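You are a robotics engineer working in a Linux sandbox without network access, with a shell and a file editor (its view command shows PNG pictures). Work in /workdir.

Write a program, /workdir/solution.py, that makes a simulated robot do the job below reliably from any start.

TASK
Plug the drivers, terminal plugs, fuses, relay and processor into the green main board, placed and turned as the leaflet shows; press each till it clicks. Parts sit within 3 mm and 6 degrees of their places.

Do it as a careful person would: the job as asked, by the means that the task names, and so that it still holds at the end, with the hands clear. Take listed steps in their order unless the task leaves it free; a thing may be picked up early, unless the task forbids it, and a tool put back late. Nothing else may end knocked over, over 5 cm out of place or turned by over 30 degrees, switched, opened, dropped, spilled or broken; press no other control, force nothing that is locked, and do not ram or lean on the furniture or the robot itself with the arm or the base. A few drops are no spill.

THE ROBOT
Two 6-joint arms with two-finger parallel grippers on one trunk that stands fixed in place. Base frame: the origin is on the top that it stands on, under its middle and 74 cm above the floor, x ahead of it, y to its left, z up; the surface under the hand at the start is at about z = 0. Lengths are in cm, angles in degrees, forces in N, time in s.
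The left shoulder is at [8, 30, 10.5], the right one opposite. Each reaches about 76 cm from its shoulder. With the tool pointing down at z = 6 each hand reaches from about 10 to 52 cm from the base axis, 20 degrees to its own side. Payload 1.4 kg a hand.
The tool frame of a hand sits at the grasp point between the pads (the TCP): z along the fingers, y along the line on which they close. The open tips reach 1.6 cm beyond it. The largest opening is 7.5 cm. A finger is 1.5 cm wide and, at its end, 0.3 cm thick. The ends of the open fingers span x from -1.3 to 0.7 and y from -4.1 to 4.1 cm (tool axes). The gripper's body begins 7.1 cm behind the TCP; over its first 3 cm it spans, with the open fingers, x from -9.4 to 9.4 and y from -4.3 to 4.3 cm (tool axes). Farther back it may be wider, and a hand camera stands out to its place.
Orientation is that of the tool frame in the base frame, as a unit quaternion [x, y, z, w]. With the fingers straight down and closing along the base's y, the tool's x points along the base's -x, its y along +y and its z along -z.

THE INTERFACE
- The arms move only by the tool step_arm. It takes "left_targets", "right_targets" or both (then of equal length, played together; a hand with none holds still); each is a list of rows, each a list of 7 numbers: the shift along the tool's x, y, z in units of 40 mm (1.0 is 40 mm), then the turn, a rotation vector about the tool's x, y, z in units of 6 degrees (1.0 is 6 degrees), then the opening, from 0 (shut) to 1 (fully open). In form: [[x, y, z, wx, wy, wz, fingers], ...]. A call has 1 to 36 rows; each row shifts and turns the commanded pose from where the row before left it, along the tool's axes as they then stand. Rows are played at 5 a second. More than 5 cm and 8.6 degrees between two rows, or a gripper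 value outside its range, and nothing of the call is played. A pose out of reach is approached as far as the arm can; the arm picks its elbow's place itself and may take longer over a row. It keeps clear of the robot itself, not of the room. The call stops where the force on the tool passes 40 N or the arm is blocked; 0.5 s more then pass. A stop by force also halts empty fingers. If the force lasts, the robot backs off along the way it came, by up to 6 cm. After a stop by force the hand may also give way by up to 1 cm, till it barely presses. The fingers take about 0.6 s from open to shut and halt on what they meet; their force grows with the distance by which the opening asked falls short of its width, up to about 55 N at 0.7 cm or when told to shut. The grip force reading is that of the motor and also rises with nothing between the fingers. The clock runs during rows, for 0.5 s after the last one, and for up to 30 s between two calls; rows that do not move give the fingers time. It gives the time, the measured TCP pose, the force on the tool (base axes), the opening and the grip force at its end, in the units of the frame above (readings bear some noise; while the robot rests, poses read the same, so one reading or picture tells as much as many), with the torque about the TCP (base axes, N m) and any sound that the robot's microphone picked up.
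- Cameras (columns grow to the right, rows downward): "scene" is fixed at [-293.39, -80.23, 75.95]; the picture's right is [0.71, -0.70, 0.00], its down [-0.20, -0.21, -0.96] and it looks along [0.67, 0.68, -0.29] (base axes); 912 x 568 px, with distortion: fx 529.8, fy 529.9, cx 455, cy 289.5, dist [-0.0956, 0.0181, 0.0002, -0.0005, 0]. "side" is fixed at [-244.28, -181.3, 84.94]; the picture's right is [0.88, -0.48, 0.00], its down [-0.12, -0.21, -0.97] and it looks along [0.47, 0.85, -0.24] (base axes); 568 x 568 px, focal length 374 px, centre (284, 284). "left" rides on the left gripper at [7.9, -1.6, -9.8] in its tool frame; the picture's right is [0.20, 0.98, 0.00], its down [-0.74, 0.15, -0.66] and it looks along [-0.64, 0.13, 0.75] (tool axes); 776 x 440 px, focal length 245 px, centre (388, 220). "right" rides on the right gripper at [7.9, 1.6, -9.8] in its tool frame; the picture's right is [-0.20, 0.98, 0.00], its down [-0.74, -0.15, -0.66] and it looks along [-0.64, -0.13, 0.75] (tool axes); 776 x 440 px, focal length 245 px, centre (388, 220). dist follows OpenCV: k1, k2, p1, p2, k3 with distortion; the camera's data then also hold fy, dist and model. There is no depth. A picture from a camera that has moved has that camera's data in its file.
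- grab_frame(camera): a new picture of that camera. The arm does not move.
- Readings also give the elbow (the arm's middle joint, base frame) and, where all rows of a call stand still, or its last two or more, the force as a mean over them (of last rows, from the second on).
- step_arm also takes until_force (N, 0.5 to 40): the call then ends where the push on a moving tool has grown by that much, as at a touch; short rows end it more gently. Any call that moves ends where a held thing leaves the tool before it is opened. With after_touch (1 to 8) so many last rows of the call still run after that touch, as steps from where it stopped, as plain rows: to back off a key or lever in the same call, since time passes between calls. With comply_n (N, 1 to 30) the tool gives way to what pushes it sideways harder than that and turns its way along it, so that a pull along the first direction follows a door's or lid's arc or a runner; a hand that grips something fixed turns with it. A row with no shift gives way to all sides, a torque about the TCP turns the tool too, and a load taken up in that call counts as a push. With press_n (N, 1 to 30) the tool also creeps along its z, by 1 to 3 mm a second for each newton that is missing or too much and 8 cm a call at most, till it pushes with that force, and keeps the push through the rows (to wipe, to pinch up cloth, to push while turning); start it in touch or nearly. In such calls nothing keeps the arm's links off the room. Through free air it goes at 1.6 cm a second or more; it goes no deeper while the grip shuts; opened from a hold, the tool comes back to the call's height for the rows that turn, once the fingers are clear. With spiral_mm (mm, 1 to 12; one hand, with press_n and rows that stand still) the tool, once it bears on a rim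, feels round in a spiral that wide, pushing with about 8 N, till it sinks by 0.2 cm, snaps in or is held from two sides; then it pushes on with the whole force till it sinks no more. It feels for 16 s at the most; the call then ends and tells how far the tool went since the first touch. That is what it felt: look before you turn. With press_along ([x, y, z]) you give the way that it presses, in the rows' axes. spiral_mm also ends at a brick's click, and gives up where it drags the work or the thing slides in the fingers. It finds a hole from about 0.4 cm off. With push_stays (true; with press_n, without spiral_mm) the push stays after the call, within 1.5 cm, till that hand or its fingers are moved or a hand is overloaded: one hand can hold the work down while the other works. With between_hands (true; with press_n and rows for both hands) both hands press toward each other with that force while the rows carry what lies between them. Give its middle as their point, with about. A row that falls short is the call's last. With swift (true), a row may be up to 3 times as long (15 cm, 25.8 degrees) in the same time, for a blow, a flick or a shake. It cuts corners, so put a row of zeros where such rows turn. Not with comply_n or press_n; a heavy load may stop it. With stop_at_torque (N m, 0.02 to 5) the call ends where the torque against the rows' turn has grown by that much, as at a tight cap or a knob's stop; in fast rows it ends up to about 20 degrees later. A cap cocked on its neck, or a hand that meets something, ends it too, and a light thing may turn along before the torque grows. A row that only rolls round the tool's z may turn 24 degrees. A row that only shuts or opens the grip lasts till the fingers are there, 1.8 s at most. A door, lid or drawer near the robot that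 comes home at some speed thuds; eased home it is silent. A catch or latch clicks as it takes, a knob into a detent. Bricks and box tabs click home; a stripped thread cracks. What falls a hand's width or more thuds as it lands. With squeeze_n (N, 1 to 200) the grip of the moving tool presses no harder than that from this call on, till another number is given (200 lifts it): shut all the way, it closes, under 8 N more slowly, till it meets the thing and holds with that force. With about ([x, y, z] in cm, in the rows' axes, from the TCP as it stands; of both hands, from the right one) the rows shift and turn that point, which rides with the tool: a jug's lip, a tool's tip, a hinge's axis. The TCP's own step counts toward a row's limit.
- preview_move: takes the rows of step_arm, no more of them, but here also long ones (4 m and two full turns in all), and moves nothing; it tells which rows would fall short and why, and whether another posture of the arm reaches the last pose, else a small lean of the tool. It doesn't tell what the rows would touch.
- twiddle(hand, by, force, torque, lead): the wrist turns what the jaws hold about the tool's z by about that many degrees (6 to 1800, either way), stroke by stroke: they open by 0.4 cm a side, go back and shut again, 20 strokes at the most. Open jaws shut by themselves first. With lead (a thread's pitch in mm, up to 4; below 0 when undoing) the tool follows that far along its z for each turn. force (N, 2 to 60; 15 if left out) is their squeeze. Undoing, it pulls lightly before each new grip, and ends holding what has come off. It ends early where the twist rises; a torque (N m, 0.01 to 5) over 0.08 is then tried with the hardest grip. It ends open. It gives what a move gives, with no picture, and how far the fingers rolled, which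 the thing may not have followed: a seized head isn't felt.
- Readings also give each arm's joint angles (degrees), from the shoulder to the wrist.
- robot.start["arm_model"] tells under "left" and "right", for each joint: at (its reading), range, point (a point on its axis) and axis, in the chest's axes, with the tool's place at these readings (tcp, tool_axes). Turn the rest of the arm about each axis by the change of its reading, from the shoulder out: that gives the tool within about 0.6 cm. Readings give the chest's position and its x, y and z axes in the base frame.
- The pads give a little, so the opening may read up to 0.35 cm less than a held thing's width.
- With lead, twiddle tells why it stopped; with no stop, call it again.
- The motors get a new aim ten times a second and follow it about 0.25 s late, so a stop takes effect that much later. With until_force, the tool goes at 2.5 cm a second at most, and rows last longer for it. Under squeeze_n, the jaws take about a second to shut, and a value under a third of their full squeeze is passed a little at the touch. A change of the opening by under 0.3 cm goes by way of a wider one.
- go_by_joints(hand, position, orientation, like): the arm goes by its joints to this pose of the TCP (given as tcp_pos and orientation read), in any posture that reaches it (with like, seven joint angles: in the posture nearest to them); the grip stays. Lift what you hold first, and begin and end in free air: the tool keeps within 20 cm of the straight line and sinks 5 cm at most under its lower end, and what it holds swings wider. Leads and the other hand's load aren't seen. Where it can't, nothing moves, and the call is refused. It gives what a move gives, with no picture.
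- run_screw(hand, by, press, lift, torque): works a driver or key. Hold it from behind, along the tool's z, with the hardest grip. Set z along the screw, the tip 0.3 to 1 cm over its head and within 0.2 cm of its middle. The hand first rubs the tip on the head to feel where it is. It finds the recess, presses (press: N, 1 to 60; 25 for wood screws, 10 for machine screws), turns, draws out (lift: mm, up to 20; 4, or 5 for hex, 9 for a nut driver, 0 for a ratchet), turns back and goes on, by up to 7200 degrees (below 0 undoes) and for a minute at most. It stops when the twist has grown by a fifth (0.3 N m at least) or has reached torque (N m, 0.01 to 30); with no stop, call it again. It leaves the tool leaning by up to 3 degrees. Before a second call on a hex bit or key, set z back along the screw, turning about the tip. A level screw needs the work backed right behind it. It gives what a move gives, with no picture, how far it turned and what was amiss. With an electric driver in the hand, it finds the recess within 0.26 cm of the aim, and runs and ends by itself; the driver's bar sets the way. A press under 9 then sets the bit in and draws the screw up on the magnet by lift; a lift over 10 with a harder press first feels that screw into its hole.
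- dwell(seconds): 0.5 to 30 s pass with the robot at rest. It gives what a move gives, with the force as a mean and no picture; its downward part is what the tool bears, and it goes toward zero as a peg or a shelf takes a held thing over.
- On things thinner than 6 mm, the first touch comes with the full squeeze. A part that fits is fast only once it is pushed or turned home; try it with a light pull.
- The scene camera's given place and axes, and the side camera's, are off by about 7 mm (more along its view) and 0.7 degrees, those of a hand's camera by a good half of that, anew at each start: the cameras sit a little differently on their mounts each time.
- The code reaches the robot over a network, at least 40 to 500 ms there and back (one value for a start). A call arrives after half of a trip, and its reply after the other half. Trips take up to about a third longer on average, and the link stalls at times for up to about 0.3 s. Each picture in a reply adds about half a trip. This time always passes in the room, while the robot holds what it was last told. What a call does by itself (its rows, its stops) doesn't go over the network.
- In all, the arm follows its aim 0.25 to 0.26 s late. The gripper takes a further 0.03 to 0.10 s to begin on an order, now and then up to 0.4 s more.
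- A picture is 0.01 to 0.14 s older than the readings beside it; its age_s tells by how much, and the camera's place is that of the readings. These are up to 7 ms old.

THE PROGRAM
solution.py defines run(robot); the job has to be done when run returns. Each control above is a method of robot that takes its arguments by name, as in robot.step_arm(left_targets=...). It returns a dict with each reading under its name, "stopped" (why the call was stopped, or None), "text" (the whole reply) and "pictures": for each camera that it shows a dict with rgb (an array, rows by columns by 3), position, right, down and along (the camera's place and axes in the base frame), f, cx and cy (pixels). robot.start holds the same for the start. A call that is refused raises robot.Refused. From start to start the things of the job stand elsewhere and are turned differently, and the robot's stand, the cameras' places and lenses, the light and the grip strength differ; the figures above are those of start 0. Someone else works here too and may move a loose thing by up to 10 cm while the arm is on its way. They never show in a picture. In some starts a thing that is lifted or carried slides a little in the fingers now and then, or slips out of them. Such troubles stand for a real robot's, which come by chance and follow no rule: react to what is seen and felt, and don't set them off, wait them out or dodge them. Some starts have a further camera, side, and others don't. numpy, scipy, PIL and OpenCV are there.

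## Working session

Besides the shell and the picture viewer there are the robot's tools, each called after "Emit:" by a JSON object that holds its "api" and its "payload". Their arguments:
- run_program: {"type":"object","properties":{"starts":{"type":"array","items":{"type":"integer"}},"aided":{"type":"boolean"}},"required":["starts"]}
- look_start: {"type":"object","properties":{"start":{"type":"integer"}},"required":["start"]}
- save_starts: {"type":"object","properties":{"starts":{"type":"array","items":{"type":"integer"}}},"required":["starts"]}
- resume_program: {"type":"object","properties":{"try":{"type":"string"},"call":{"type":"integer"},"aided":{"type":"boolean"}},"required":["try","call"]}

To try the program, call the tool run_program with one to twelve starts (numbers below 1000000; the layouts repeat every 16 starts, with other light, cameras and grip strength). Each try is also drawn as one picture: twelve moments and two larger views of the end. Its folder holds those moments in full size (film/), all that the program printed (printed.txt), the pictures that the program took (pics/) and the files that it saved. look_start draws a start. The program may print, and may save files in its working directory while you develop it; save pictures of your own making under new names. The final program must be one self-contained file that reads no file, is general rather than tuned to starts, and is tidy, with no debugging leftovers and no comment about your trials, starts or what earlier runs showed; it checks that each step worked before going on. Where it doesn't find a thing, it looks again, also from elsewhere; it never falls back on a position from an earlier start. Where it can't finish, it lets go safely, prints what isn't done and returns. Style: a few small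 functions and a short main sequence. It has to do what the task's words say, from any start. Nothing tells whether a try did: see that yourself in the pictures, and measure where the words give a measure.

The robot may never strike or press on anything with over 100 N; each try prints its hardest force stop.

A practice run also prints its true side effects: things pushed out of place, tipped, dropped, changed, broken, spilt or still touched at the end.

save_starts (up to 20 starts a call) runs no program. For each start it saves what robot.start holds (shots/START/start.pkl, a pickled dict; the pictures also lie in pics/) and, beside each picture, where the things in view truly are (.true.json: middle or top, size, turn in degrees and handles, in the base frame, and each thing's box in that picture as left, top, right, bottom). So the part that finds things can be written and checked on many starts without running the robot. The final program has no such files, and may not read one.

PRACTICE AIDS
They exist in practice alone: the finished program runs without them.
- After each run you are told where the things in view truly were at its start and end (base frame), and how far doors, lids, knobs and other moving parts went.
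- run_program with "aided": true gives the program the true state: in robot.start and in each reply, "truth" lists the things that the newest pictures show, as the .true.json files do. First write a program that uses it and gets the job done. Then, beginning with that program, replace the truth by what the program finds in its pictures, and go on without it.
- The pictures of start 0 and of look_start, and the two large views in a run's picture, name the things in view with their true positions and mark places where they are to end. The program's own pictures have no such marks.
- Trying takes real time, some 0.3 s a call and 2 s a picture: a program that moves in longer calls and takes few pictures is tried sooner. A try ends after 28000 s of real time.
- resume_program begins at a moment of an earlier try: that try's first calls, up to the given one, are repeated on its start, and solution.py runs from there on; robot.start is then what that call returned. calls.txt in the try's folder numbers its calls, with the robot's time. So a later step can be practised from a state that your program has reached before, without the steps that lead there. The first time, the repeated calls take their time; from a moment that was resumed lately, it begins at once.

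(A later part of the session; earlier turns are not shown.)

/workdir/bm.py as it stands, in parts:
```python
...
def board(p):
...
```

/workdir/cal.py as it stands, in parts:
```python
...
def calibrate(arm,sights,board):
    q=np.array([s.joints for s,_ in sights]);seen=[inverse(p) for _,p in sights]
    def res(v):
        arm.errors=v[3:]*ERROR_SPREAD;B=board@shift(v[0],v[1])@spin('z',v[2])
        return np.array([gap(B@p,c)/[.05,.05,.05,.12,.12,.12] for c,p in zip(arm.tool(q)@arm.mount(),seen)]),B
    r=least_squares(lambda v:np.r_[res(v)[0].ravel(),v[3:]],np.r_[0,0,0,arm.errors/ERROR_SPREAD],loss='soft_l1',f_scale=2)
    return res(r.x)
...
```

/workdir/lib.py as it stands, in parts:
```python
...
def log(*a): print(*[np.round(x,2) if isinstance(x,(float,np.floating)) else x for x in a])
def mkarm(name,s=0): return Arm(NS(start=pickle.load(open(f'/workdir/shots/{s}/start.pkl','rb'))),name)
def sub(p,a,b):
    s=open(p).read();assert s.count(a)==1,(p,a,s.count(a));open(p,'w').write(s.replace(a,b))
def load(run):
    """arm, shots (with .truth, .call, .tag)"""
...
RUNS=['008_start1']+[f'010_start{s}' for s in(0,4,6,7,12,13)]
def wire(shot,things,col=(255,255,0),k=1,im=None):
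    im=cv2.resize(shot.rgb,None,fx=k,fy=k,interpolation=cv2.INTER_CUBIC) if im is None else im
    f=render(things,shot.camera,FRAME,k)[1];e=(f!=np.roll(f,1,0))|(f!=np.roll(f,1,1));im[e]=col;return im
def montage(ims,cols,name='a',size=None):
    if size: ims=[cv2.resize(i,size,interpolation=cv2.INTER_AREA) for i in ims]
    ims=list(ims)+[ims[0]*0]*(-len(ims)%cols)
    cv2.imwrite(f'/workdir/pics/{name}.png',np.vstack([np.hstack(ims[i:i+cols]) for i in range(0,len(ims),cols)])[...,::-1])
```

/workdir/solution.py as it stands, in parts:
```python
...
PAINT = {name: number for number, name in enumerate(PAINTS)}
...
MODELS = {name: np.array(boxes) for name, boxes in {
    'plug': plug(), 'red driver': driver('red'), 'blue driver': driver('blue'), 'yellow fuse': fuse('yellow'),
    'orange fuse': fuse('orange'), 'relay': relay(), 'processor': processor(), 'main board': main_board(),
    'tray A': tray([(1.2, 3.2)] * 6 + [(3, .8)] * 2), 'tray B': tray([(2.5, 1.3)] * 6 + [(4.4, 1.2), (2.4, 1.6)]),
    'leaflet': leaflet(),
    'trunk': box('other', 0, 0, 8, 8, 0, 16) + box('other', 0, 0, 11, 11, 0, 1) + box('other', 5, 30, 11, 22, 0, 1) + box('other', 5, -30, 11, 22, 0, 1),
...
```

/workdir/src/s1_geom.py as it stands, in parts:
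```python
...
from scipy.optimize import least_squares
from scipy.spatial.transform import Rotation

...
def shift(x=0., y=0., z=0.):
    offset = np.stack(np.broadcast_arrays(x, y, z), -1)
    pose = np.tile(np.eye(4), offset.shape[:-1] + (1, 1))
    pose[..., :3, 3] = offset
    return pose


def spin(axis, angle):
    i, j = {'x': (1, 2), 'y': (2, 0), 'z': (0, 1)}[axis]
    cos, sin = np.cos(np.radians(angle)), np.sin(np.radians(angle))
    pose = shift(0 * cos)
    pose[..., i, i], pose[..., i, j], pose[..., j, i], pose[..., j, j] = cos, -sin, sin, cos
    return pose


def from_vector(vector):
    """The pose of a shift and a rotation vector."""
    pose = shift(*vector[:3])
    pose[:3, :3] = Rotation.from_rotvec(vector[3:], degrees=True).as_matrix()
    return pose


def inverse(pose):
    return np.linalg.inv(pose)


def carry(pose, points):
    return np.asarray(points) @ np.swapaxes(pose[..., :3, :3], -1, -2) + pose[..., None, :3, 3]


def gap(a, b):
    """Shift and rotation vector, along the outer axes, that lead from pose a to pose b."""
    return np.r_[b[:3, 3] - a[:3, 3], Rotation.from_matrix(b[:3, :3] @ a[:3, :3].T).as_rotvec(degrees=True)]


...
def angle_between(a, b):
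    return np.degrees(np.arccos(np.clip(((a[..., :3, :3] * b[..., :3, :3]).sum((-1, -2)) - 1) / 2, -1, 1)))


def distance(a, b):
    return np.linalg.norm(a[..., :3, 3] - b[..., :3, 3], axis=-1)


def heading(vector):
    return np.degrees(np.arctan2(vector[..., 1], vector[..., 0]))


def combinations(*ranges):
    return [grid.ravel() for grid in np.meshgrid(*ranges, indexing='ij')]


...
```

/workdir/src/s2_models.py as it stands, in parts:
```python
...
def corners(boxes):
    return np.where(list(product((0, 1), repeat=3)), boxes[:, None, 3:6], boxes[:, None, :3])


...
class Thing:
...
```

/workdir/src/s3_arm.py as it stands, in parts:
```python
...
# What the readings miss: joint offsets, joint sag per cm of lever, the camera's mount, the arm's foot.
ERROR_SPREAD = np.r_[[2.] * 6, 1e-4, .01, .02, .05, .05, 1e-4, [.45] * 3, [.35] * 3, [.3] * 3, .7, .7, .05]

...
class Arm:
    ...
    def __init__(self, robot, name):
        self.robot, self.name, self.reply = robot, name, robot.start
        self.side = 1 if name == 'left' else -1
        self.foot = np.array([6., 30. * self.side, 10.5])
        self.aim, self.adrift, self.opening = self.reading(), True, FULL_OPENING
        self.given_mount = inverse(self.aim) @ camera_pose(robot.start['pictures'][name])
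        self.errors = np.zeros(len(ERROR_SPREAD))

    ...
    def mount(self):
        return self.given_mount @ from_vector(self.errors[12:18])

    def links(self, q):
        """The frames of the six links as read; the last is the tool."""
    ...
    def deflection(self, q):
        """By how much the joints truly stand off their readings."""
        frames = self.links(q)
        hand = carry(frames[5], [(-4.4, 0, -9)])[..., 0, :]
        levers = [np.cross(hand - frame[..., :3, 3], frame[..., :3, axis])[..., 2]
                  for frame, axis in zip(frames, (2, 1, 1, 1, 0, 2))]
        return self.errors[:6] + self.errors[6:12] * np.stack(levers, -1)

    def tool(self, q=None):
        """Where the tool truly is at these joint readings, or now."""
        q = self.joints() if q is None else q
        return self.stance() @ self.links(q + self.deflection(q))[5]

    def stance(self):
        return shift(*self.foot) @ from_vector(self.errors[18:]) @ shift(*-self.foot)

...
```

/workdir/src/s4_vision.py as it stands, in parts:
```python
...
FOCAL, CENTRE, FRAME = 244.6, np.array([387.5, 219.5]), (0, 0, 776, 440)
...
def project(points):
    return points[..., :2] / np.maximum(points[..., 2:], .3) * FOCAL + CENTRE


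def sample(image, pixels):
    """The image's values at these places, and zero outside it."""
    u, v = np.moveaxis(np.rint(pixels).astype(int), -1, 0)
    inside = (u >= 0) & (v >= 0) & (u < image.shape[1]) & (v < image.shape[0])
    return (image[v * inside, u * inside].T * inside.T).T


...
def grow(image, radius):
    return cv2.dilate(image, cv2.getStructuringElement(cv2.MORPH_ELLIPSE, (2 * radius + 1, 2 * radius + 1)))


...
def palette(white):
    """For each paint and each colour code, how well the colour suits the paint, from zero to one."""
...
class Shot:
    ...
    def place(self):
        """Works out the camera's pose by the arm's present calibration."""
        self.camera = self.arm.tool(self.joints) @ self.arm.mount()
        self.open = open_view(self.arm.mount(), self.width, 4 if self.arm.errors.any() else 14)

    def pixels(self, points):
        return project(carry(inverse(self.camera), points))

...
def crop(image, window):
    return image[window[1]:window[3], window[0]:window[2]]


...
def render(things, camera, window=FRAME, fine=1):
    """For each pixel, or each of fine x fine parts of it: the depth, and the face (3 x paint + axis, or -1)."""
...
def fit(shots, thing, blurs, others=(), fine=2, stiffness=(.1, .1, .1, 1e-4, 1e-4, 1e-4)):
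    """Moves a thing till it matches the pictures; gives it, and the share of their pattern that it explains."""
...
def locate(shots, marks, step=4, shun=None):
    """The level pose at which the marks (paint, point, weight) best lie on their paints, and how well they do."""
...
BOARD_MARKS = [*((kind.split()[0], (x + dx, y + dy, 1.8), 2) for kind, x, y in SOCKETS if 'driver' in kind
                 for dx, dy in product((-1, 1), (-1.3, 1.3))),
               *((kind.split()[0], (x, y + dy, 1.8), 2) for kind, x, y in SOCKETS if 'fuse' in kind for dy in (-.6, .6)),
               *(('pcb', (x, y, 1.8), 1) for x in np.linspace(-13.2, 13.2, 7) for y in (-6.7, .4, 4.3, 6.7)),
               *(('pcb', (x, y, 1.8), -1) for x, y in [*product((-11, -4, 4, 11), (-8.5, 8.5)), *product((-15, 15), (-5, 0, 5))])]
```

```bash
cd /workdir && cat > t2.py <<'E'
from cal import *
def f(run):
    arm,S=load(run);B=np.load(f'runs/{run}/board.npy');st,R=pickle.load(open(f'runs/{run}/rec.pkl','rb'))
    vis=lambda s:sample(s.open,s.pixels(carry(B,[m[1] for m in BOARD_MARKS]))).mean();sights=[]
    for p,s in zip([S[0]]+S,S):
      if vis(s)>.3 and distance(s.camera,B)<2.6*s.camera[2,3] and not(run=='010_start0' and s.call<22):
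        b,share=fit([s],Thing('main board',B),(3,2,1.5,1,1,1,.6,.6,.6,.6,.6),fine=1)
        if share>.38:sights.append((s.call,s.joints,p.joints,inverse(b.pose)@s.camera))
    return run,arm.name,arm.given_mount,B,sights
from multiprocessing import Pool
pickle.dump(Pool(2).map(f,RUNS),open('/tmp/sights.pkl','wb'))
E
export OMP_NUM_THREADS=1; python3 t2.py; cat > t3.py <<'E'
from lib import *
D=pickle.load(open('/tmp/sights.pkl','rb'))
def torques(arm,q):
    F=arm.links(q);m=[(1,(0,0,13),1.4),(2,(12,0,5),1.),(3,(3,0,-5),.5),(5,(-3.5,0,-10),1.1)]
    return np.stack([sum(w*.0981*np.cross(carry(F[l],[c])[:,0]-F[j][:,:3,3],F[j][:,:3,a])[:,2] for l,c,w in m if l>=j) for j,a in enumerate((2,1,1,1,0,2))],1)
for run,h,M,B,sights in D:
    arm=mkarm(h);arm.given_mount=M;q=np.array([s[1] for s in sights]);qp=np.array([s[2] for s in sights]);tau=torques(arm,q);print(run,len(q))
    terms={'sag':(tau,.5),'play':(np.tanh(tau/.05),.5),'gain':((q-q.mean(0))/57,1.),'dir':(np.sign(q-qp),.3),'sin':(np.sin(np.radians(q)),1),'cos':(np.cos(np.radians(q)),1),'sin2':(np.sin(np.radians(2*q)),.5),'cos2':(np.cos(np.radians(2*q)),.5)}
    for use in([],['sag'],['play'],['gain'],['dir'],['sin','cos'],['sin2','cos2'],['sag','play'],['sag','play','sin','cos']):
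        def res(v):
            arm.errors=v[3:27]*ERROR_SPREAD;arm.errors[6:12]=0;Bb=B@shift(v[0],v[1])@spin('z',v[2])
            dq=sum(terms[k][0]*terms[k][1]*v[27+6*i:33+6*i] for i,k in enumerate(use))
            return np.array([gap(Bb@s[3],c)/[.05,.05,.05,.12,.12,.12] for c,s in zip(arm.tool(q+dq)@arm.mount(),sights)])
        r=least_squares(lambda v:np.r_[res(v).ravel(),v[3:]],np.zeros(27+6*len(use)))
        print('  ',use,round(2*r.cost/6/len(q),2),*[r.x[27+6*i:33+6*i]*terms[k][1] for i,k in enumerate(use[:2])],arm.errors[20:23])
E
python3 t3.py
```

```text
008_start1 29
   [] 7.09 [-0.54 -0.23 -1.  ]
   ['sag'] 5.3 [-0.    0.07  0.12  0.53  0.81  0.55] [-0.31 -0.19 -1.46]
   ['play'] 6.34 [0.   0.23 0.02 0.16 0.2  0.03] [-0.41 -0.21 -1.24]
   ['gain'] 4.76 [-0.06  0.02 -0.48 -1.   -0.54 -0.05] [-0.73 -0.22 -1.48]
   ['dir'] 6.86 [-0.04  0.08  0.04 -0.05 -0.04 -0.04] [-0.55 -0.23 -1.05]
   ['sin', 'cos'] 4.47 [ 0.04  0.11 -0.07 -0.25  0.52 -0.17] [ 0.3  -0.46  0.53  1.4   0.64  0.19] [-0.75 -0.22 -1.55]
   ['sin2', 'cos2'] 4.68 [-0.03  0.03  0.37  0.17  0.36 -0.07] [ 0.15 -0.21 -0.03  0.83 -0.17  0.07] [-0.8  -0.18 -1.49]
   ['sag', 'play'] 5.0 [ 0.    0.08  0.13  0.61 -0.03  1.36] [-0.   -0.05 -0.03 -0.17  0.27 -0.17] [-0.35 -0.22 -1.46]
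   ['sag', 'play', 'sin', 'cos'] 4.11 [-0.    0.12 -0.03 -0.26  0.49  1.09] [-0.   -0.1  -0.01  0.01  0.35 -0.16] [-0.82 -0.21 -1.5 ]
010_start0 12
   [] 7.44 [ 0.03 -0.31 -1.96]
   ['sag'] 5.7 [-0.    0.01  0.3  -0.83 -1.17 -0.27] [-0.08 -0.28 -1.59]
   ['play'] 6.31 [ 0.    0.15  0.05 -0.19 -0.45 -0.13] [-0.02 -0.25 -1.62]
   ['gain'] 5.02 [ 0.37  0.03 -0.14  0.52  0.77  0.16] [ 0.   -0.44 -1.64]
   ['dir'] 6.24 [-0.11  0.1  -0.13 -0.06 -0.12  0.09] [-0.18 -0.46 -2.21]
   ['sin', 'cos'] 4.87 [ 0.55  0.04 -0.26 -0.03  0.48  0.29] [ 0.23  0.43  0.31 -0.66 -0.85  0.03] [ 0.04 -0.38 -1.74]
   ['sin2', 'cos2'] 4.95 [ 0.15 -0.05  0.21 -0.27 -0.65 -0.14] [-0.12  0.22  0.07 -0.32 -0.07  0.16] [ 0.19 -0.25 -1.38]
   ['sag', 'play'] 5.42 [-0.    0.02  0.24 -0.85 -0.31  0.39] [ 0.   -0.04 -0.03 -0.15 -0.39 -0.22] [-0.05 -0.38 -1.65]
   ['sag', 'play', 'sin', 'cos'] 4.13 [-0.    0.04  0.21 -0.26 -0.67  0.32] [ 0.    0.03  0.02 -0.17 -0.61  0.92] [ 0.04 -0.35 -1.43]
010_start4 16
   [] 6.41 [-0.05  0.15 -0.58]
   ['sag'] 4.93 [-0.    0.    0.02  0.49 -1.01 -0.66] [-0.08  0.16 -0.96]
   ['play'] 5.11 [ 0.    0.04  0.03  0.27 -0.31 -0.11] [-0.04  0.19 -0.84]
   ['gain'] 4.84 [ 0.05 -0.42 -0.56 -0.66 -0.63  0.  ] [-0.15  0.18 -0.97]
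   ['dir'] 5.36 [-0.16 -0.09 -0.08 -0.07 -0.19  0.03] [-0.09  0.13 -0.73]
   ['sin', 'cos'] 4.55 [ 0.11 -0.51  0.07 -0.45  0.36 -0.04] [ 0.26 -1.07  0.53  0.49  0.66  0.18] [-0.18  0.18 -0.99]
   ['sin2', 'cos2'] 4.58 [ 0.08 -0.25  0.22  0.09  0.41 -0.07] [ 0.03 -0.46 -0.18  0.32 -0.14  0.01] [-0.2   0.18 -0.97]
   ['sag', 'play'] 4.8 [-0.    0.    0.03  0.35 -0.54 -0.67] [-0.    0.04  0.01  0.13 -0.18 -0.01] [-0.07  0.16 -0.93]
   ['sag', 'play', 'sin', 'cos'] 4.11 [ 0.   -0.09  0.19  0.45  0.26 -0.18] [ 0.    0.14 -0.05  0.07  0.   -0.14] [-0.02  0.16 -0.98]
010_start6 15
   [] 11.5 [-0.48  0.28 -1.32]
   ['sag'] 8.9 [ 0.    0.08  0.11  0.51 -1.11  0.2 ] [-0.24  0.23 -1.48]
   ['play'] 8.26 [ 0.    0.35  0.04  0.3  -0.5  -0.12] [-0.37  0.3  -1.4 ]
   ['gain'] 8.41 [-0.09 -0.09 -0.81 -1.24 -0.7   0.03] [-0.48  0.29 -1.53]
   ['dir'] 10.06 [-0.17 -0.    0.05 -0.2  -0.12 -0.  ] [-0.57  0.31 -1.35]
   ['sin', 'cos'] 7.82 [ 0.16 -0.1   1.06  0.09  0.08  0.06] [ 0.52  0.54  0.37  2.05  0.84 -0.01] [-0.49  0.35 -1.55]
   ['sin2', 'cos2'] 7.54 [ 0.19 -0.08  0.11  0.97  0.56  0.18] [ 0.09  0.08 -0.53  0.57 -0.09 -0.01] [-0.44  0.38 -1.54]
   ['sag', 'play'] 7.45 [-0.    0.04  0.24  0.62  0.11  1.02] [ 0.    0.67 -0.01  0.06 -0.47 -0.24] [-0.1   0.3  -1.32]
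   ['sag', 'play', 'sin', 'cos'] 6.42 [-0.   -0.18  0.7   0.34 -0.12  0.82] [-0.    0.61 -0.28  0.04 -0.37 -0.24] [-0.06  0.33 -1.28]
010_start7 13
   [] 1.81 [-0.22  0.03 -0.71]
   ['sag'] 1.46 [-0.    0.06 -0.23  0.44  0.28 -0.21] [-0.2   0.05 -0.85]
   ['play'] 1.61 [ 0.    0.03  0.06  0.2   0.07 -0.02] [-0.23  0.02 -0.74]
   ['gain'] 1.42 [-0.01 -0.   -0.49 -0.28 -0.07 -0.02] [-0.27  0.03 -0.76]
   ['dir'] 1.16 [-0.18 -0.04 -0.02  0.02 -0.07  0.04] [-0.33  0.02 -0.78]
   ['sin', 'cos'] 1.05 [-0.11  0.08 -0.02 -0.2  -0.16 -0.05] [ 1.07 -0.33  0.56  0.15  0.09 -0.02] [-0.29  0.1  -0.69]
   ['sin2', 'cos2'] 1.05 [-0.05  0.07  0.19 -0.07  0.06  0.03] [ 0.31 -0.07 -0.2   0.14  0.06 -0.02] [-0.28  0.1  -0.7 ]
   ['sag', 'play'] 1.39 [-0.    0.05 -0.24  0.34  0.06 -0.55] [0.   0.01 0.15 0.13 0.07 0.08] [-0.21  0.04 -0.82]
   ['sag', 'play', 'sin', 'cos'] 0.81 [ 0.    0.11 -0.09  0.5   0.21  0.05] [-0.    0.    0.09  0.11  0.03 -0.23] [-0.26 -0.01 -0.72]
010_start12 20
   [] 14.37 [ 0.59  0.13 -0.87]
   ['sag'] 12.56 [ 0.   -0.04 -0.21  0.68 -0.89 -0.86] [ 0.56  0.22 -1.1 ]
   ['play'] 12.78 [ 0.    0.06  0.12  0.29 -0.28 -0.14] [ 0.66  0.14 -1.14]
   ['gain'] 12.95 [-0.16 -0.64 -0.35 -0.38 -0.56  0.07] [ 0.38  0.22 -1.08]
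   ['dir'] 12.95 [-0.17 -0.14 -0.02  0.01 -0.2   0.03] [ 0.51  0.17 -0.97]
   ['sin', 'cos'] 12.3 [-0.08 -0.66  1.5   0.67  0.69 -0.  ] [ 0.32 -1.93 -0.16  0.73  0.6   0.36] [ 0.34  0.24 -1.11]
   ['sin2', 'cos2'] 12.24 [ 0.02 -0.43 -0.15  0.36  0.36 -0.15] [ 0.03 -0.6  -0.55 -0.01 -0.23  0.07] [ 0.36  0.23 -1.03]
   ['sag', 'play'] 12.39 [-0.   -0.03 -0.18  0.5  -0.41 -0.67] [ 0.    0.07  0.16  0.12 -0.18 -0.03] [ 0.58  0.21 -1.13]
   ['sag', 'play', 'sin', 'cos'] 11.25 [-0.   -0.23  0.25  1.13 -0.13 -0.17] [ 0.    0.22 -0.02 -0.03 -0.11 -0.12] [ 0.76  0.24 -1.09]
010_start13 14
   [] 1.56 [-0.03  0.29 -0.39]
   ['sag'] 1.2 [ 0.    0.06  0.03  0.2  -0.54 -0.36] [ 0.01  0.18 -0.57]
   ['play'] 0.94 [ 0.    0.21  0.    0.17 -0.18 -0.08] [ 0.02  0.24 -0.54]
   ['gain'] 1.2 [ 0.07  0.32 -0.17 -0.46 -0.33  0.02] [-0.07  0.2  -0.57]
   ['dir'] 1.33 [-0.08 -0.04 -0.05 -0.03 -0.06  0.01] [-0.06  0.3  -0.41]
   ['sin', 'cos'] 1.08 [ 0.07  0.17 -0.15  0.02 -0.52  0.02] [-0.14  0.61  0.3   0.61  0.43  0.04] [-0.03  0.2  -0.57]
   ['sin2', 'cos2'] 1.06 [0.1  0.07 0.17 0.28 0.28 0.05] [-0.07  0.29 -0.02  0.17  0.1   0.01] [-0.02  0.18 -0.6 ]
   ['sag', 'play'] 0.89 [-0.    0.01  0.05  0.21 -0.03  0.01] [-0.    0.3  -0.01  0.1  -0.19 -0.07] [ 0.08  0.22 -0.57]
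   ['sag', 'play', 'sin', 'cos'] 0.82 [ 0.   -0.05  0.12  0.32  0.11 -0.01] [ 0.    0.3  -0.05  0.11 -0.16 -0.05] [ 0.13  0.23 -0.56]
```

```bash
cd /workdir && cat > t3.py <<'E'
from lib import *
D=pickle.load(open('/tmp/sights.pkl','rb'))
for run,h,M,B,sights in D:
    arm=mkarm(h);arm.given_mount=M;q=np.array([s[1] for s in sights]);print(run,len(q))
    for use in('','scale','links'):
        def res(v):
            arm.errors=v[3:27]*ERROR_SPREAD;Bb=B@shift(v[0],v[1])@spin('z',v[2]);C=np.array([s[3] for s in sights]);T=arm.tool(q)
            if use=='scale': C[:,:3,3]*=1+v[27]*.02
            if use=='links':
                F=arm.links(q+arm.deflection(q));T=arm.stance()@F[0]
                for i in range(5): T=T@from_vector(v[27+6*i:33+6*i]*[.3,.3,.3,1,1,1])@inverse(F[i])@F[i+1]
            return np.array([gap(Bb@s,c)/[.05,.05,.05,.12,.12,.12] for c,s in zip(T@arm.mount(),C)])
        r=least_squares(lambda v:np.r_[res(v).ravel(),v[3:]],np.zeros(27+{'':0,'scale':1,'links':30}[use]),loss='soft_l1',f_scale=2)
        e=res(r.x);print('  ',use,round(2*r.cost/6/len(q),2),r.x[27:].round(1),arm.errors[20:23])
        if use=='' and run in('008_start1','010_start12'):
            for s,x in zip(sights,e): print('     ',s[0],s[1].round(),(B@s[3])[:3,3].round(),x.round(1))
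E
python3 t3.py
```

```text
008_start1 29
    3.07 [] [-0.36 -0.16 -1.38]
      5 [  35.   -3.   92.   59.  113. -100.] [37. 25. 36.] [ 1.2 -5.7 -1.8  3.5  0.6 -0.3]
      7 [ 82. -42. 125.  70. 122. -89.] [20. 23. 32.] [ 6.7 -0.   2.7 -0.8  4.5 -0.7]
      9 [  -8.    6.   85.   81.  111. -109.] [36. 48. 33.] [ 1.   0.2 -0.9 -0.8 -0.3 -0.2]
      11 [  81.  -12.  122.   77.  132. -107.] [22. 10. 29.] [-1.2  0.6 -1.  -1.1 -1.6 -0.4]
      13 [ 32. -12. 126.  40.  98. -54.] [27. 29. 17.] [-0.2  1.9  0.2 -0.6 -1.5  0.3]
      15 [ 40.  26.  83.  81.  93. -92.] [40. 17. 19.] [-1.8 -2.8  1.2  2.8 -2.7 -1.3]
      17 [ 38.  20.  90.  69. 119.  42.] [25.  9. 15.] [ 2.7  0.8 -2.3 -0.1 -2.9  0.9]
      21 [  -2.    1.  115.   36.   64. -102.] [42. 40. 15.] [-0.6  0.2  1.2  0.9 -0.7  0.4]
      23 [   7.   12.   96.   55.   72. -108.] [46. 35. 19.] [ 0.3 -1.9 -0.8 -0.7 -0.1 -1.2]
      33 [-42.  31.  81.  61.  44. 109.] [48. 53. 26.] [ 0.1 -0.4  0.7  1.  -0.  -0.3]
      35 [ 2. 43. 38. 54. 58. 90.] [54. 14. 35.] [ 4.6  5.6  1.3 -4.1  1.6  1.6]
      51 [ 39.   3. 125.  -3. 108.  68.] [30. -1. 13.] [ 2.6  0.3 -0.2 -1.  -1.1  2. ]
      57 [ 18.   3. 123.  -1.  63.  47.] [30. 10. 16.] [ 1.7  1.2 -1.3 -0.9  0.9  1.5]
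      59 [ 39. -45. 138.  54.  93.  37.] [ 7. 19. 16.] [-5.8  1.7  3.  -1.4 -1.  -2.1]
      61 [ 36. -47. 138.  55.  95.   8.] [ 8. 25. 15.] [-1.1  1.4 -0.8 -0.7 -1.8 -0.5]
      63 [ 36. -47. 138.  55.  94.   7.] [ 8. 25. 15.] [-0.6  0.2 -0.3 -0.5 -1.1 -0.2]
      65 [ 36. -47. 138.  55.  94.   7.] [ 8. 25. 15.] [-0.6  0.3 -0.5 -0.6 -1.4  0. ]
      67 [ 36. -47. 138.  55.  94.   7.] [ 8. 25. 15.] [-0.6  0.5 -0.2 -0.6 -1.3 -0.2]
      69 [ 35. -47. 138.  55.  94.   7.] [ 8. 25. 15.] [-0.8  0.5 -0.5 -0.8 -1.9  0.4]
      71 [ 35. -47. 138.  55.  94.   7.] [ 8. 25. 15.] [-1.   0.6 -0.1 -0.7 -1.7  0.2]
      73 [ 41. -50. 134.  63. 100.  10.] [ 6. 26. 17.] [-0.3 -1.3 -1.7  1.2 -0.6 -0.4]
      75 [ 48. -54. 136.  82.  99.  23.] [-0. 29. 18.] [ 1.1 -2.5  1.4  3.2  1.4 -0.6]
      77 [ 40. -51. 135.  78.  97.  15.] [ 2. 28. 18.] [-2.5 -0.2  2.1  1.5  1.4  1. ]
      79 [ 73. -52. 132.  88. 113.  49.] [-1. 27. 18.] [ 0.6 -4.2  0.1  2.1 -0.5  0.5]
      81 [ 53. -46. 123.  86.  95.  25.] [ 1. 27. 22.] [-7.6  8.1  8.5 -2.1  3.  -1.4]
      83 [ 49. -43. 120.  87.  90.  27.] [ 1. 25. 24.] [-6.2  6.4 12.3 -0.1  5.  -1.7]
      85 [ 23. -67. 130.  80.  71.  -4.] [-1. 30. 19.] [ 1.1 -3.4 -1.7  1.7  0.9  0.2]
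      87 [ 23. -67. 131.  79.  71.  -4.] [-1. 30. 18.] [ 0.9 -2.5 -1.3  1.4  1.4 -0.1]
      95 [ -3. -59. 144.  55.  84. -33.] [ 9. 35. 13.] [ 1.4 -2.  -1.4  0.2  3.  -0.6]
   scale 3.0 [0.2] [-0.36 -0.16 -1.48]
   links 2.72 [-0.5  0.1 -0.9  0.   0.  -0.2  0.1  0.1 -0.6  0.1 -0.1  0.1 -0.3  0.1  0.3  0.1 -0.2 -0.2  0.5  0.1 -0.1  0.   0.4  0.3  0.5  0.3  0.2  0.  -0.   0.1] [-0.27 -0.13 -1.4 ]
010_start0 12
    3.04 [] [-0.13 -0.2  -1.41]
   scale 3.04 [-0.] [-0.14 -0.2  -1.41]
   links 2.51 [ 0.5 -0.6 -0.2 -0.2  0.1 -0.   0.  -0.6 -0.5  0.   0.1  0.2 -0.2 -0.6 -0.4 -0.   0.   0.5  0.2 -0.6  0.1 -0.  -0.4 -0.5  0.2 -0.5  0.5  0.2 -0.2 -0.1] [-0.06 -0.33 -1.57]
010_start4 16
    2.65 [] [-0.3   0.09 -0.91]
   scale 2.57 [0.2] [-0.14  0.09 -0.96]
   links 2.34 [-0.2  0.  -0.3  0.1  0.1 -0.1  0.   0.  -0.3  0.3  0.1 -0.2 -0.2  0.   0.2  0.1  0.  -0.2 -0.   0.   0.   0.4  0.4  0.  -0.   0.2  0.4  0.4 -0.  -0.6] [-0.09  0.14 -1.03]
010_start6 15
    4.25 [] [-0.06  0.18 -1.09]
   scale 4.07 [0.4] [ 0.04  0.18 -1.17]
   links 3.52 [-0.6  0.5 -0.4  0.9  0.3 -0.   0.1  0.5 -0.6  0.5  0.2 -0.4  0.5  0.5  0.3 -0.7  0.1 -1.1 -0.6  0.5  0.7  0.2  0.4  0.5 -0.6  0.3 -0.2 -0.  -0.1  0.5] [-0.12  0.21 -1.54]
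010_start7 13
    1.28 [] [-0.17  0.06 -0.84]
   scale 1.24 [0.2] [-0.12  0.06 -0.84]
   links 0.89 [ 0.1 -0.1 -0.2 -0.4  0.1 -0.  -0.1 -0.1 -0.3  0.   0.   0.1 -0.4 -0.1  0.2  0.4  0.2  0.1 -0.  -0.1 -0.4  0.1  0.6 -0.1 -0.  -0.   0.6  0.2 -0.2 -0.7] [-0.06  0.06 -0.8 ]
010_start12 20
    3.58 [] [-0.    0.52 -1.07]
      5 [-12.   5.  87.  81. 120. -85.] [ 30. -49.  33.] [-1.6  3.6  1.  -0.6 -3.1  2.1]
      7 [  82.  -11.  101.   82.  125. -104.] [23. -8. 35.] [-5.   0.2  0.3  1.5 -0.1  1.7]
      9 [ 37.  11. 108.  72. 139. -92.] [ 37. -23.  26.] [ 1.1 -3.8 -0.3  0.6  2.  -2.1]
      13 [  -2.  -21.  116.   69.  128. -111.] [ 29. -45.  33.] [-32.    1.5   0.8  -1.2 -24.7  -1. ]
      15 [ -8.  -8. 119.  38.  76. -88.] [ 34. -43.  16.] [ 1.5 -0.4  0.  -0.2  2.3  0.3]
      17 [-18. -10. 123.  40.  45.  -3.] [ 23. -29.  16.] [-0.5 -0.1 -0.9 -0.3 -0.  -2.5]
      19 [  1.   0. 112.  46. 114.  79.] [ 38. -21.  15.] [ 0.3  0.7 -0.4 -0.4  2.  -0. ]
      21 [-13.  21.  86.  73. 108.  88.] [ 44. -29.  16.] [ 1.5 -1.1 -0.9 -0.1  0.6 -0.9]
      23 [-45.   5. 108.  59.  72. -31.] [ 18. -45.  15.] [ 0.3 -0.8 -1.4  0.1 -1.1 -1.3]
      27 [-45. -34. 143.  37.  68. -40.] [ 13. -41.  10.] [-0.1  0.8 -0.2  1.   0.4  0.8]
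      29 [ -6.  18.  94.  68.  93. -81.] [ 36. -45.  17.] [ 0.7  2.5  0.8 -1.4 -0.3  2.5]
      35 [-30.  36.  79.  51.  43. 102.] [ 53. -42.  24.] [ 0.8 -0.6  0.8 -1.6 -0.2 -0.8]
      57 [   7.  -19.  130.   72.   75. -102.] [ 24. -37.  14.] [ 0.6  0.9 -0.   0.2  2.8  1.4]
      59 [ -2. -35. 132.  63. 100.  41.] [ 15. -22.  17.] [ 1.9  0.7 -0.6 -1.   0.6 -1.9]
      65 [ -7.  28.  84.  82. 120.   9.] [ 30. -33.  18.] [-2.1 -0.1  0.5  0.4 -0.2  2.1]
      67 [ -8.  28.  85.  82. 120.   9.] [ 29. -34.  18.] [-0.4 -2.5  0.3  0.5  1.2 -0.3]
      73 [-16.  11. 103.  58.  85.  50.] [ 35. -27.  17.] [ 1.3 -0.9  0.2  1.2  0.8 -1.1]
      75 [ -6.  11. 103.  58.  85.  50.] [ 33. -22.  18.] [-0.4  1.3  0.2  1.1  1.1  0.8]
      89 [ 21. -17. 130.  62. 100. -34.] [ 17. -33.  17.] [ 0.2 -2.1 -0.1  1.4  0.5 -0.1]
      91 [ 25. -16. 123.  70. 110.  65.] [ 17. -15.  16.] [-0.7 -0.4 -0.4  0.3  0.2  1.4]
   scale 3.57 [0.1] [-0.01  0.52 -1.08]
   links 3.28 [-0.2  0.3 -0.2  0.7  0.2  1.1 -0.   0.3 -0.   0.2  0.1 -0.  -0.2  0.3  0.1 -0.8  0.2 -0.6  0.1  0.3  0.4  0.4  0.3  0.1  0.1 -0.  -0.7  0.3 -0.1 -0.2] [-0.06  0.5  -1.13]
010_start13 14
    1.12 [] [-0.06  0.21 -0.57]
   scale 1.11 [-0.1] [-0.1   0.21 -0.56]
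   links 0.76 [-0.4 -0.  -0.1 -0.2 -0.1  0.  -0.1 -0.  -0.4  0.4 -0.1  0.1  0.3 -0.  -0.2  0.6  0.  -0.   0.4 -0.   0.9 -0.2 -0.3 -0.1  0.4 -0.1 -0.  -0.2  0.1  0.3] [-0.03  0.16 -0.54]
```

```bash
cd /workdir && rm -f runs/*/errors.npy; python3 - <<'E'
from lib import sub
sub('src/s3_arm.py','''ERROR_SPREAD = np.r_[[2.] * 6, 1e-4, .01, .02, .05, .05, 1e-4, [.45] * 3, [.35] * 3, [.3] * 3, .7, .7, .05]''',
'''USUAL_ERRORS = np.r_[[0] * 6, 0, .01, .003, .04, .05, 0, [0] * 6, 0, 0, -.1, 0, -1, 0]
ERROR_SPREAD = np.r_[.1, .7, .7, 2.5, 2.5, 2.5, 0, .007, .01, .02, .02, .02, [.4] * 3, [.35] * 3, 0, 0, .2, .4, .5, 0]''')
sub('src/s3_arm.py',"* np.stack(levers, -1)","* np.stack(levers, -1) * [0, 1, 1, 1, self.side, self.side]")
sub('src/s3_arm.py',"""zip(frames, (2, 1, 1, 1, 0, 2))]""","""zip(frames, (2, 1, 1, 1, 0, 2))]""")
sub('src/s3_arm.py',"self.errors = np.zeros(len(ERROR_SPREAD))","self.errors = USUAL_ERRORS")
sub('src/s4_vision.py',"4 if self.arm.errors.any() else 14","14 if self.arm.errors is USUAL_ERRORS else 4")
sub('cal.py','''seen=[inverse(p) for _,p in sights]''','''P=np.array([m[1] for m in BOARD_MARKS])
    V=[sample(s.open,project(carry(p,P)))>0 for s,p in sights];mid=[shift(*P[v].mean(0)) for v in V];seen=[p@m for (_,p),m in zip(sights,mid)]
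    sig=[np.repeat([.06,.1+.04*np.linalg.norm(p[:3,3])/20/v.mean()**2],3) for p,v in zip(seen,V)]''')
sub('cal.py',"arm.errors=v[3:]*ERROR_SPREAD","arm.errors=USUAL_ERRORS+v[3:]*ERROR_SPREAD")
sub('cal.py',"gap(B@p,c)/[.05,.05,.05,.12,.12,.12] for c,p in zip(arm.tool(q)@arm.mount(),seen)","gap(B@m,c@p)/s for c,p,m,s in zip(arm.tool(q)@arm.mount(),seen,mid,sig)")
sub('cal.py',"np.r_[0,0,0,arm.errors/ERROR_SPREAD]","np.zeros(27)")
E
export OMP_NUM_THREADS=1; python3 cal.py | grep -v bad
cat >> src/s4_vision.py <<'E'


# ---------------------------------------------------------------- finding the parts

def accounted(shot, things):
    """For each pixel, how well the table and these things account for its colour."""
    paints = render(things, shot.camera)[1] // 3
    paints[paints < 0] = PAINT['table']
    codes = shot.codes()
    return np.max([palette(shot.white)[paint][codes] * grow(np.uint8(paints == paint), 4) for paint in np.unique(paints)], 0)


def upended(up):
    """A turn that brings this direction of a part to the top."""
    return spin('y', -np.degrees(np.arccos(np.clip(up[..., 2], -1, 1)))) @ spin('z', -heading(up))


@cache
def rests(kind):
    """The directions of a part that point up when it rests on a level surface."""
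    hull = ConvexHull(corners(MODELS[kind][np.ptp(corners(MODELS[kind]), axis=1).prod(1) > .1]).reshape(-1, 3))
    return np.unique(-hull.equations[:, :3].round(3) + 0, axis=0)


def silhouettes(kind, poses, grid):
    """The paint (or -1) that rays along z through the grid's points meet, for a part in each of many poses."""
    back = np.float32(inverse(poses))
    starts, slope = np.moveaxis(carry(back, np.float32(grid)), 2, 0), 1 / (back[:, :3, 2].T[..., None] + 1e-9)
    starts = np.ascontiguousarray(starts * slope)
    depth, paints = np.full(starts.shape[1:], np.inf, np.float32), np.full(starts.shape[1:], -1)
    for block in np.float32(MODELS[kind]):
        low, high = block[:3, None, None] * slope, block[3:6, None, None] * slope
        near = (np.minimum(low, high) - starts).max(0)
        hit = (near <= (np.maximum(low, high) - starts).min(0)) & (near < depth)
        depth[hit], paints[hit] = near[hit], block[6]
    return paints


def guesses(shots, known, kind, point, count):
    """The few poses near a point, among all turns, in which a part best covers the unaccounted colours."""
    steps = np.arange(40)
    ups = np.vstack([rests(kind), (spin('z', 137.5 * steps) @ spin('y', np.degrees(np.arccos(1 - (steps + .5) / 20))))[:, :3, 2]])
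    middle = Thing(kind, np.eye(4)).middle
    turns = (spin('z', np.arange(0, 360, 15)[:, None]) @ upended(ups) @ shift(*-middle)).reshape(-1, 4, 4)
    radius = np.linalg.norm(corners(MODELS[kind]) - middle, axis=-1).max()
    grid = np.stack(combinations(*[np.linspace(-radius, radius, 22)] * 2, [0]), -1)
    grid = grid[np.linalg.norm(grid, axis=1) < radius]
    places = point + np.stack(combinations(*[np.arange(-1.8, 1.9, .3)] * 2, np.arange(-1.2, 1.6, .3)), -1)
    score = 0
    for shot, usual in zip(shots, known):
        facing = upended((point - shot.camera[:3, 3]) / np.linalg.norm(point - shot.camera[:3, 3]))
        paints, pixels = silhouettes(kind, facing @ turns, grid), shot.pixels(places[:, None] + grid @ facing[:3, :3])
        codes, usual, visible = (sample(image, pixels) for image in (shot.codes(), usual, shot.open))
        for paint in np.unique(paints[paints >= 0]):
            score += np.float32(paints == paint) @ np.float32((palette(shot.white)[paint][codes] - usual) * visible).T
    for _ in range(count):
        turn, place = np.unravel_index(score.argmax(), score.shape)
        yield Thing(kind, shift(*places[place]) @ turns[turn])
        score[np.min([angle_between(turns, turns[turn] @ spin('z', half)) for half in (0, 180)], 0) < 30] = -np.inf


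def coverage(shot, usual, thing):
    """The area, in square cm, that the thing accounts for in a picture, less the area that speaks against it."""
    window = shot.window(thing, 2)
    depth, face = render([thing], shot.camera, window)
    gain = (palette(shot.white)[face // 3, crop(shot.codes(), window)] - crop(usual, window)) * crop(shot.open, window)
    return (gain * depth ** 3)[face >= 0].sum() / FOCAL ** 2 / distance(shot.camera, thing.pose)
E
sed -i 's/^from scipy.spatial.transform/from scipy.spatial import ConvexHull\nfrom scipy.spatial.transform/' src/s1_geom.py
sed -i 's/return (gain \* depth \*\* 3)\[face >= 0\].sum()/return gain[face >= 0] @ depth[face >= 0] ** 3/' src/s4_vision.py
cat > t2.py <<'E'
from lib import *
TRAY_MARKS=[*(('teal',(x,y,1),1) for x in(-6.7,0,6.7) for y in(-11.7,-5.5,0,5.5,11.7)),*(('teal',(x,y,1),-1) for x,y in[*product((-8.3,8.3),(-11,-4,4,11)),*product((-6,0,6),(-13.3,13.3))])]
ims=[]
for run in RUNS:
    arm,S=load(run);S=S[:18];t=time.time();a,sa=locate(S,TRAY_MARKS);b,sb=locate(S,TRAY_MARKS,shun=a);out=[]
    for p in(a,b):
        vis=lambda s:sample(s.open,s.pixels(carry(p,[m[1] for m in TRAY_MARKS]))).mean()*s.camera[2,3]/distance(s.camera,p)**2
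        V=sorted(S,key=vis)[-3:]
        c=[fit(V,Thing(k,p@spin('z',h)),(3,2,1),fine=1,stiffness=(0,0,1e9,1e9,1e9,0)) for k in('tray A','tray B') for h in(0,180)]
        T=max(c,key=lambda x:x[1])[0];log(run,sa,sb,np.array([x[1] for x in c]),gap(np.eye(4),T.pose),time.time()-t);out.append(T)
        if run in RUNS[2:4]: ims.append(wire(V[-1],[T]))
    pickle.dump([(t.kind,t.pose) for t in out],open(f'runs/{run}/trays.pkl','wb'))
montage(ims,2)
E
python3 t2.py
```

```text
008_start1 12 rms [4.03 1.15 1.24 0.87 1.17 0.38] [2.24 2.11 2.55 1.76 0.84 9.23 9.   1.31 1.39 1.56 3.21] 
 [-0.    0.14  1.04  0.72  0.3   0.52] [ 0.    0.91  0.41  2.82  5.09 -0.05] [-0.02  0.23 -0.22  0.08 -0.04 -0.04] [ 0.    0.   -0.14 -0.31 -1.24  0.  ] 
board err [-0.81  0.18  0.    0.    0.    0.1 ] 13.593800783157349
010_start6 12 rms [1.17 1.28 0.97 1.42 0.58 0.7 ] [0.49 1.55 3.76 1.8  3.34 1.29 1.2  1.77 1.72 1.65 0.92 2.12] 
 [-0.   -0.31  0.64  2.7  -0.3  -2.85] [ 0.    3.24 -0.68  4.16  6.83 -0.17] [0.22 0.58 1.14 0.02 0.16 0.04] [ 0.    0.   -0.45  0.14 -1.27  0.  ] 
board err [-1.29 -0.11  0.    0.    0.    0.01] 16.267455101013184
010_start12 17 rms [0.86 1.   0.57 0.92 0.61 0.98] [1.92 1.86 0.66 1.45 1.48 1.15 1.78 1.18 0.78 1.01 2.92 1.1  1.   0.65 1.03 1.46] 
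 [-0.    0.2   0.55  2.26 -1.84  0.81] [ 0.    1.43 -0.17  5.76  5.57  0.97] [-0.15 -0.16  0.76 -0.02  0.23  0.26] [ 0.    0.   -0.24 -0.04 -1.22  0.  ] 
board err [-1.07  0.47  0.    0.    0.    1.12] 22.471587896347046
010_start0 5 rms [0.33 1.   1.03 0.81 0.4  0.23] [0.85 1.07 0.6  0.54 1.91] 
 [ 0.    0.3   0.16 -2.97  0.88 -0.55] [ 0.    1.6   0.16  3.83  4.5  -0.22] [-0.19  0.01  0.17 -0.01  0.04  0.09] [ 0.    0.    0.    0.14 -1.38  0.  ] 
board err [1.02 0.21 0.   0.   0.   0.11] 6.2912514209747314
010_start4 12 rms [0.65 1.26 0.49 0.37 0.51 0.7 ] [0.75 0.99 1.22 0.85 1.91 2.36 1.5  0.57 1.08 1.78 1.53 1.13] 
 [ 0.   -0.08 -0.25  2.6  -2.84  3.36] [ 0.    1.6  -0.01  4.5   5.35  0.38] [-0.13  0.47 -0.16 -0.3  -0.23 -0.09] [ 0.    0.   -0.53  0.04 -0.86  0.  ] 
board err [-0.91  0.81  0.    0.    0.    0.54] 15.995795726776123
010_start7 9 rms [0.55 0.24 0.45 0.44 0.45 0.66] [0.77 0.73 0.83 0.71 0.98 0.78 0.74 0.45] 
 [ 0.    0.43  0.25  3.86  0.98 -3.97] [0.   1.21 0.38 5.26 5.46 0.6 ] [ 0.3   0.02 -0.55 -0.06  0.08  0.1 ] [ 0.    0.   -0.32  0.06 -0.98  0.  ] 
board err [-1.81  0.39  0.    0.    0.    0.78] 13.005064725875854
010_start13 9 rms [0.24 0.56 0.63 0.47 0.38 0.42] [1.27 0.64 0.68 1.22 0.84 0.54 1.21 0.66] 
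 [-0.   -0.06 -0.32 -1.39  0.43 -1.71] [ 0.    0.89  0.58  5.2   4.43 -0.15] [-0.27  0.   -0.01 -0.03 -0.16 -0.12] [ 0.    0.   -0.11  0.32 -0.5   0.  ] 
board err [ 0.66 -0.21  0.    0.    0.    0.07] 9.96510934829712
008_start1 0.35 0.3 [-0.12 -0.06  0.27  0.09] [  22.68    2.93   -0.     -0.      0.   -135.28] 1.69
008_start1 0.35 0.3 [0.17 0.52 0.07 0.05] [  58.65   38.92   -0.      0.     -0.   -135.17] 2.49
010_start0 0.36 0.31 [ 0.08  0.22  0.01 -0.  ] [  60.34   39.43    0.     -0.     -0.   -134.12] 1.44
010_start0 0.36 0.31 [-0.43 -0.46 -0.18 -0.1 ] [  24.48    2.99    0.     -0.      0.   -135.54] 2.22
010_start4 0.35 0.33 [0.09 0.06 0.13 0.27] [ 52.79 -46.39   0.    -0.     0.   -43.99] 1.42
010_start4 0.35 0.33 [-0.38 -0.16 -0.42 -0.4 ] [ 17.04 -10.28   0.    -0.     0.   -46.68] 2.23
010_start6 0.33 0.3 [-0.03  0.2  -0.14 -0.19] [ 28.21  -5.57  -0.    -0.     0.   -89.22] 1.38
010_start6 0.33 0.3 [0.04 0.03 0.16 0.25] [ 28.1  -56.57   0.    -0.     0.   -90.36] 2.14
010_start7 0.35 0.31 [-0.23 -0.22  0.09  0.27] [  22.55    3.46    0.     -0.      0.   -135.18] 1.57
010_start7 0.35 0.31 [0.36 0.66 0.13 0.1 ] [  57.47   39.41    0.     -0.     -0.   -134.9 ] 2.25
010_start12 0.35 0.32 [-0.29 -0.31 -0.29 -0.37] [ 52.51 -43.99   0.     0.    -0.   139.64] 1.85
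010_start12 0.35 0.32 [ 0.16 -0.27 -0.38 -0.34] [ 16.2  -11.     0.    -0.     0.   -44.13] 2.67
010_start13 0.32 0.3 [-0.15 -0.13 -0.01 -0.04] [ 54.18 -47.78  -0.    -0.     0.   -44.76] 1.68
010_start13 0.32 0.3 [-0.34 -0.21 -0.38 -0.37] [ 18.18 -11.84   0.    -0.     0.   -44.52] 2.64
```

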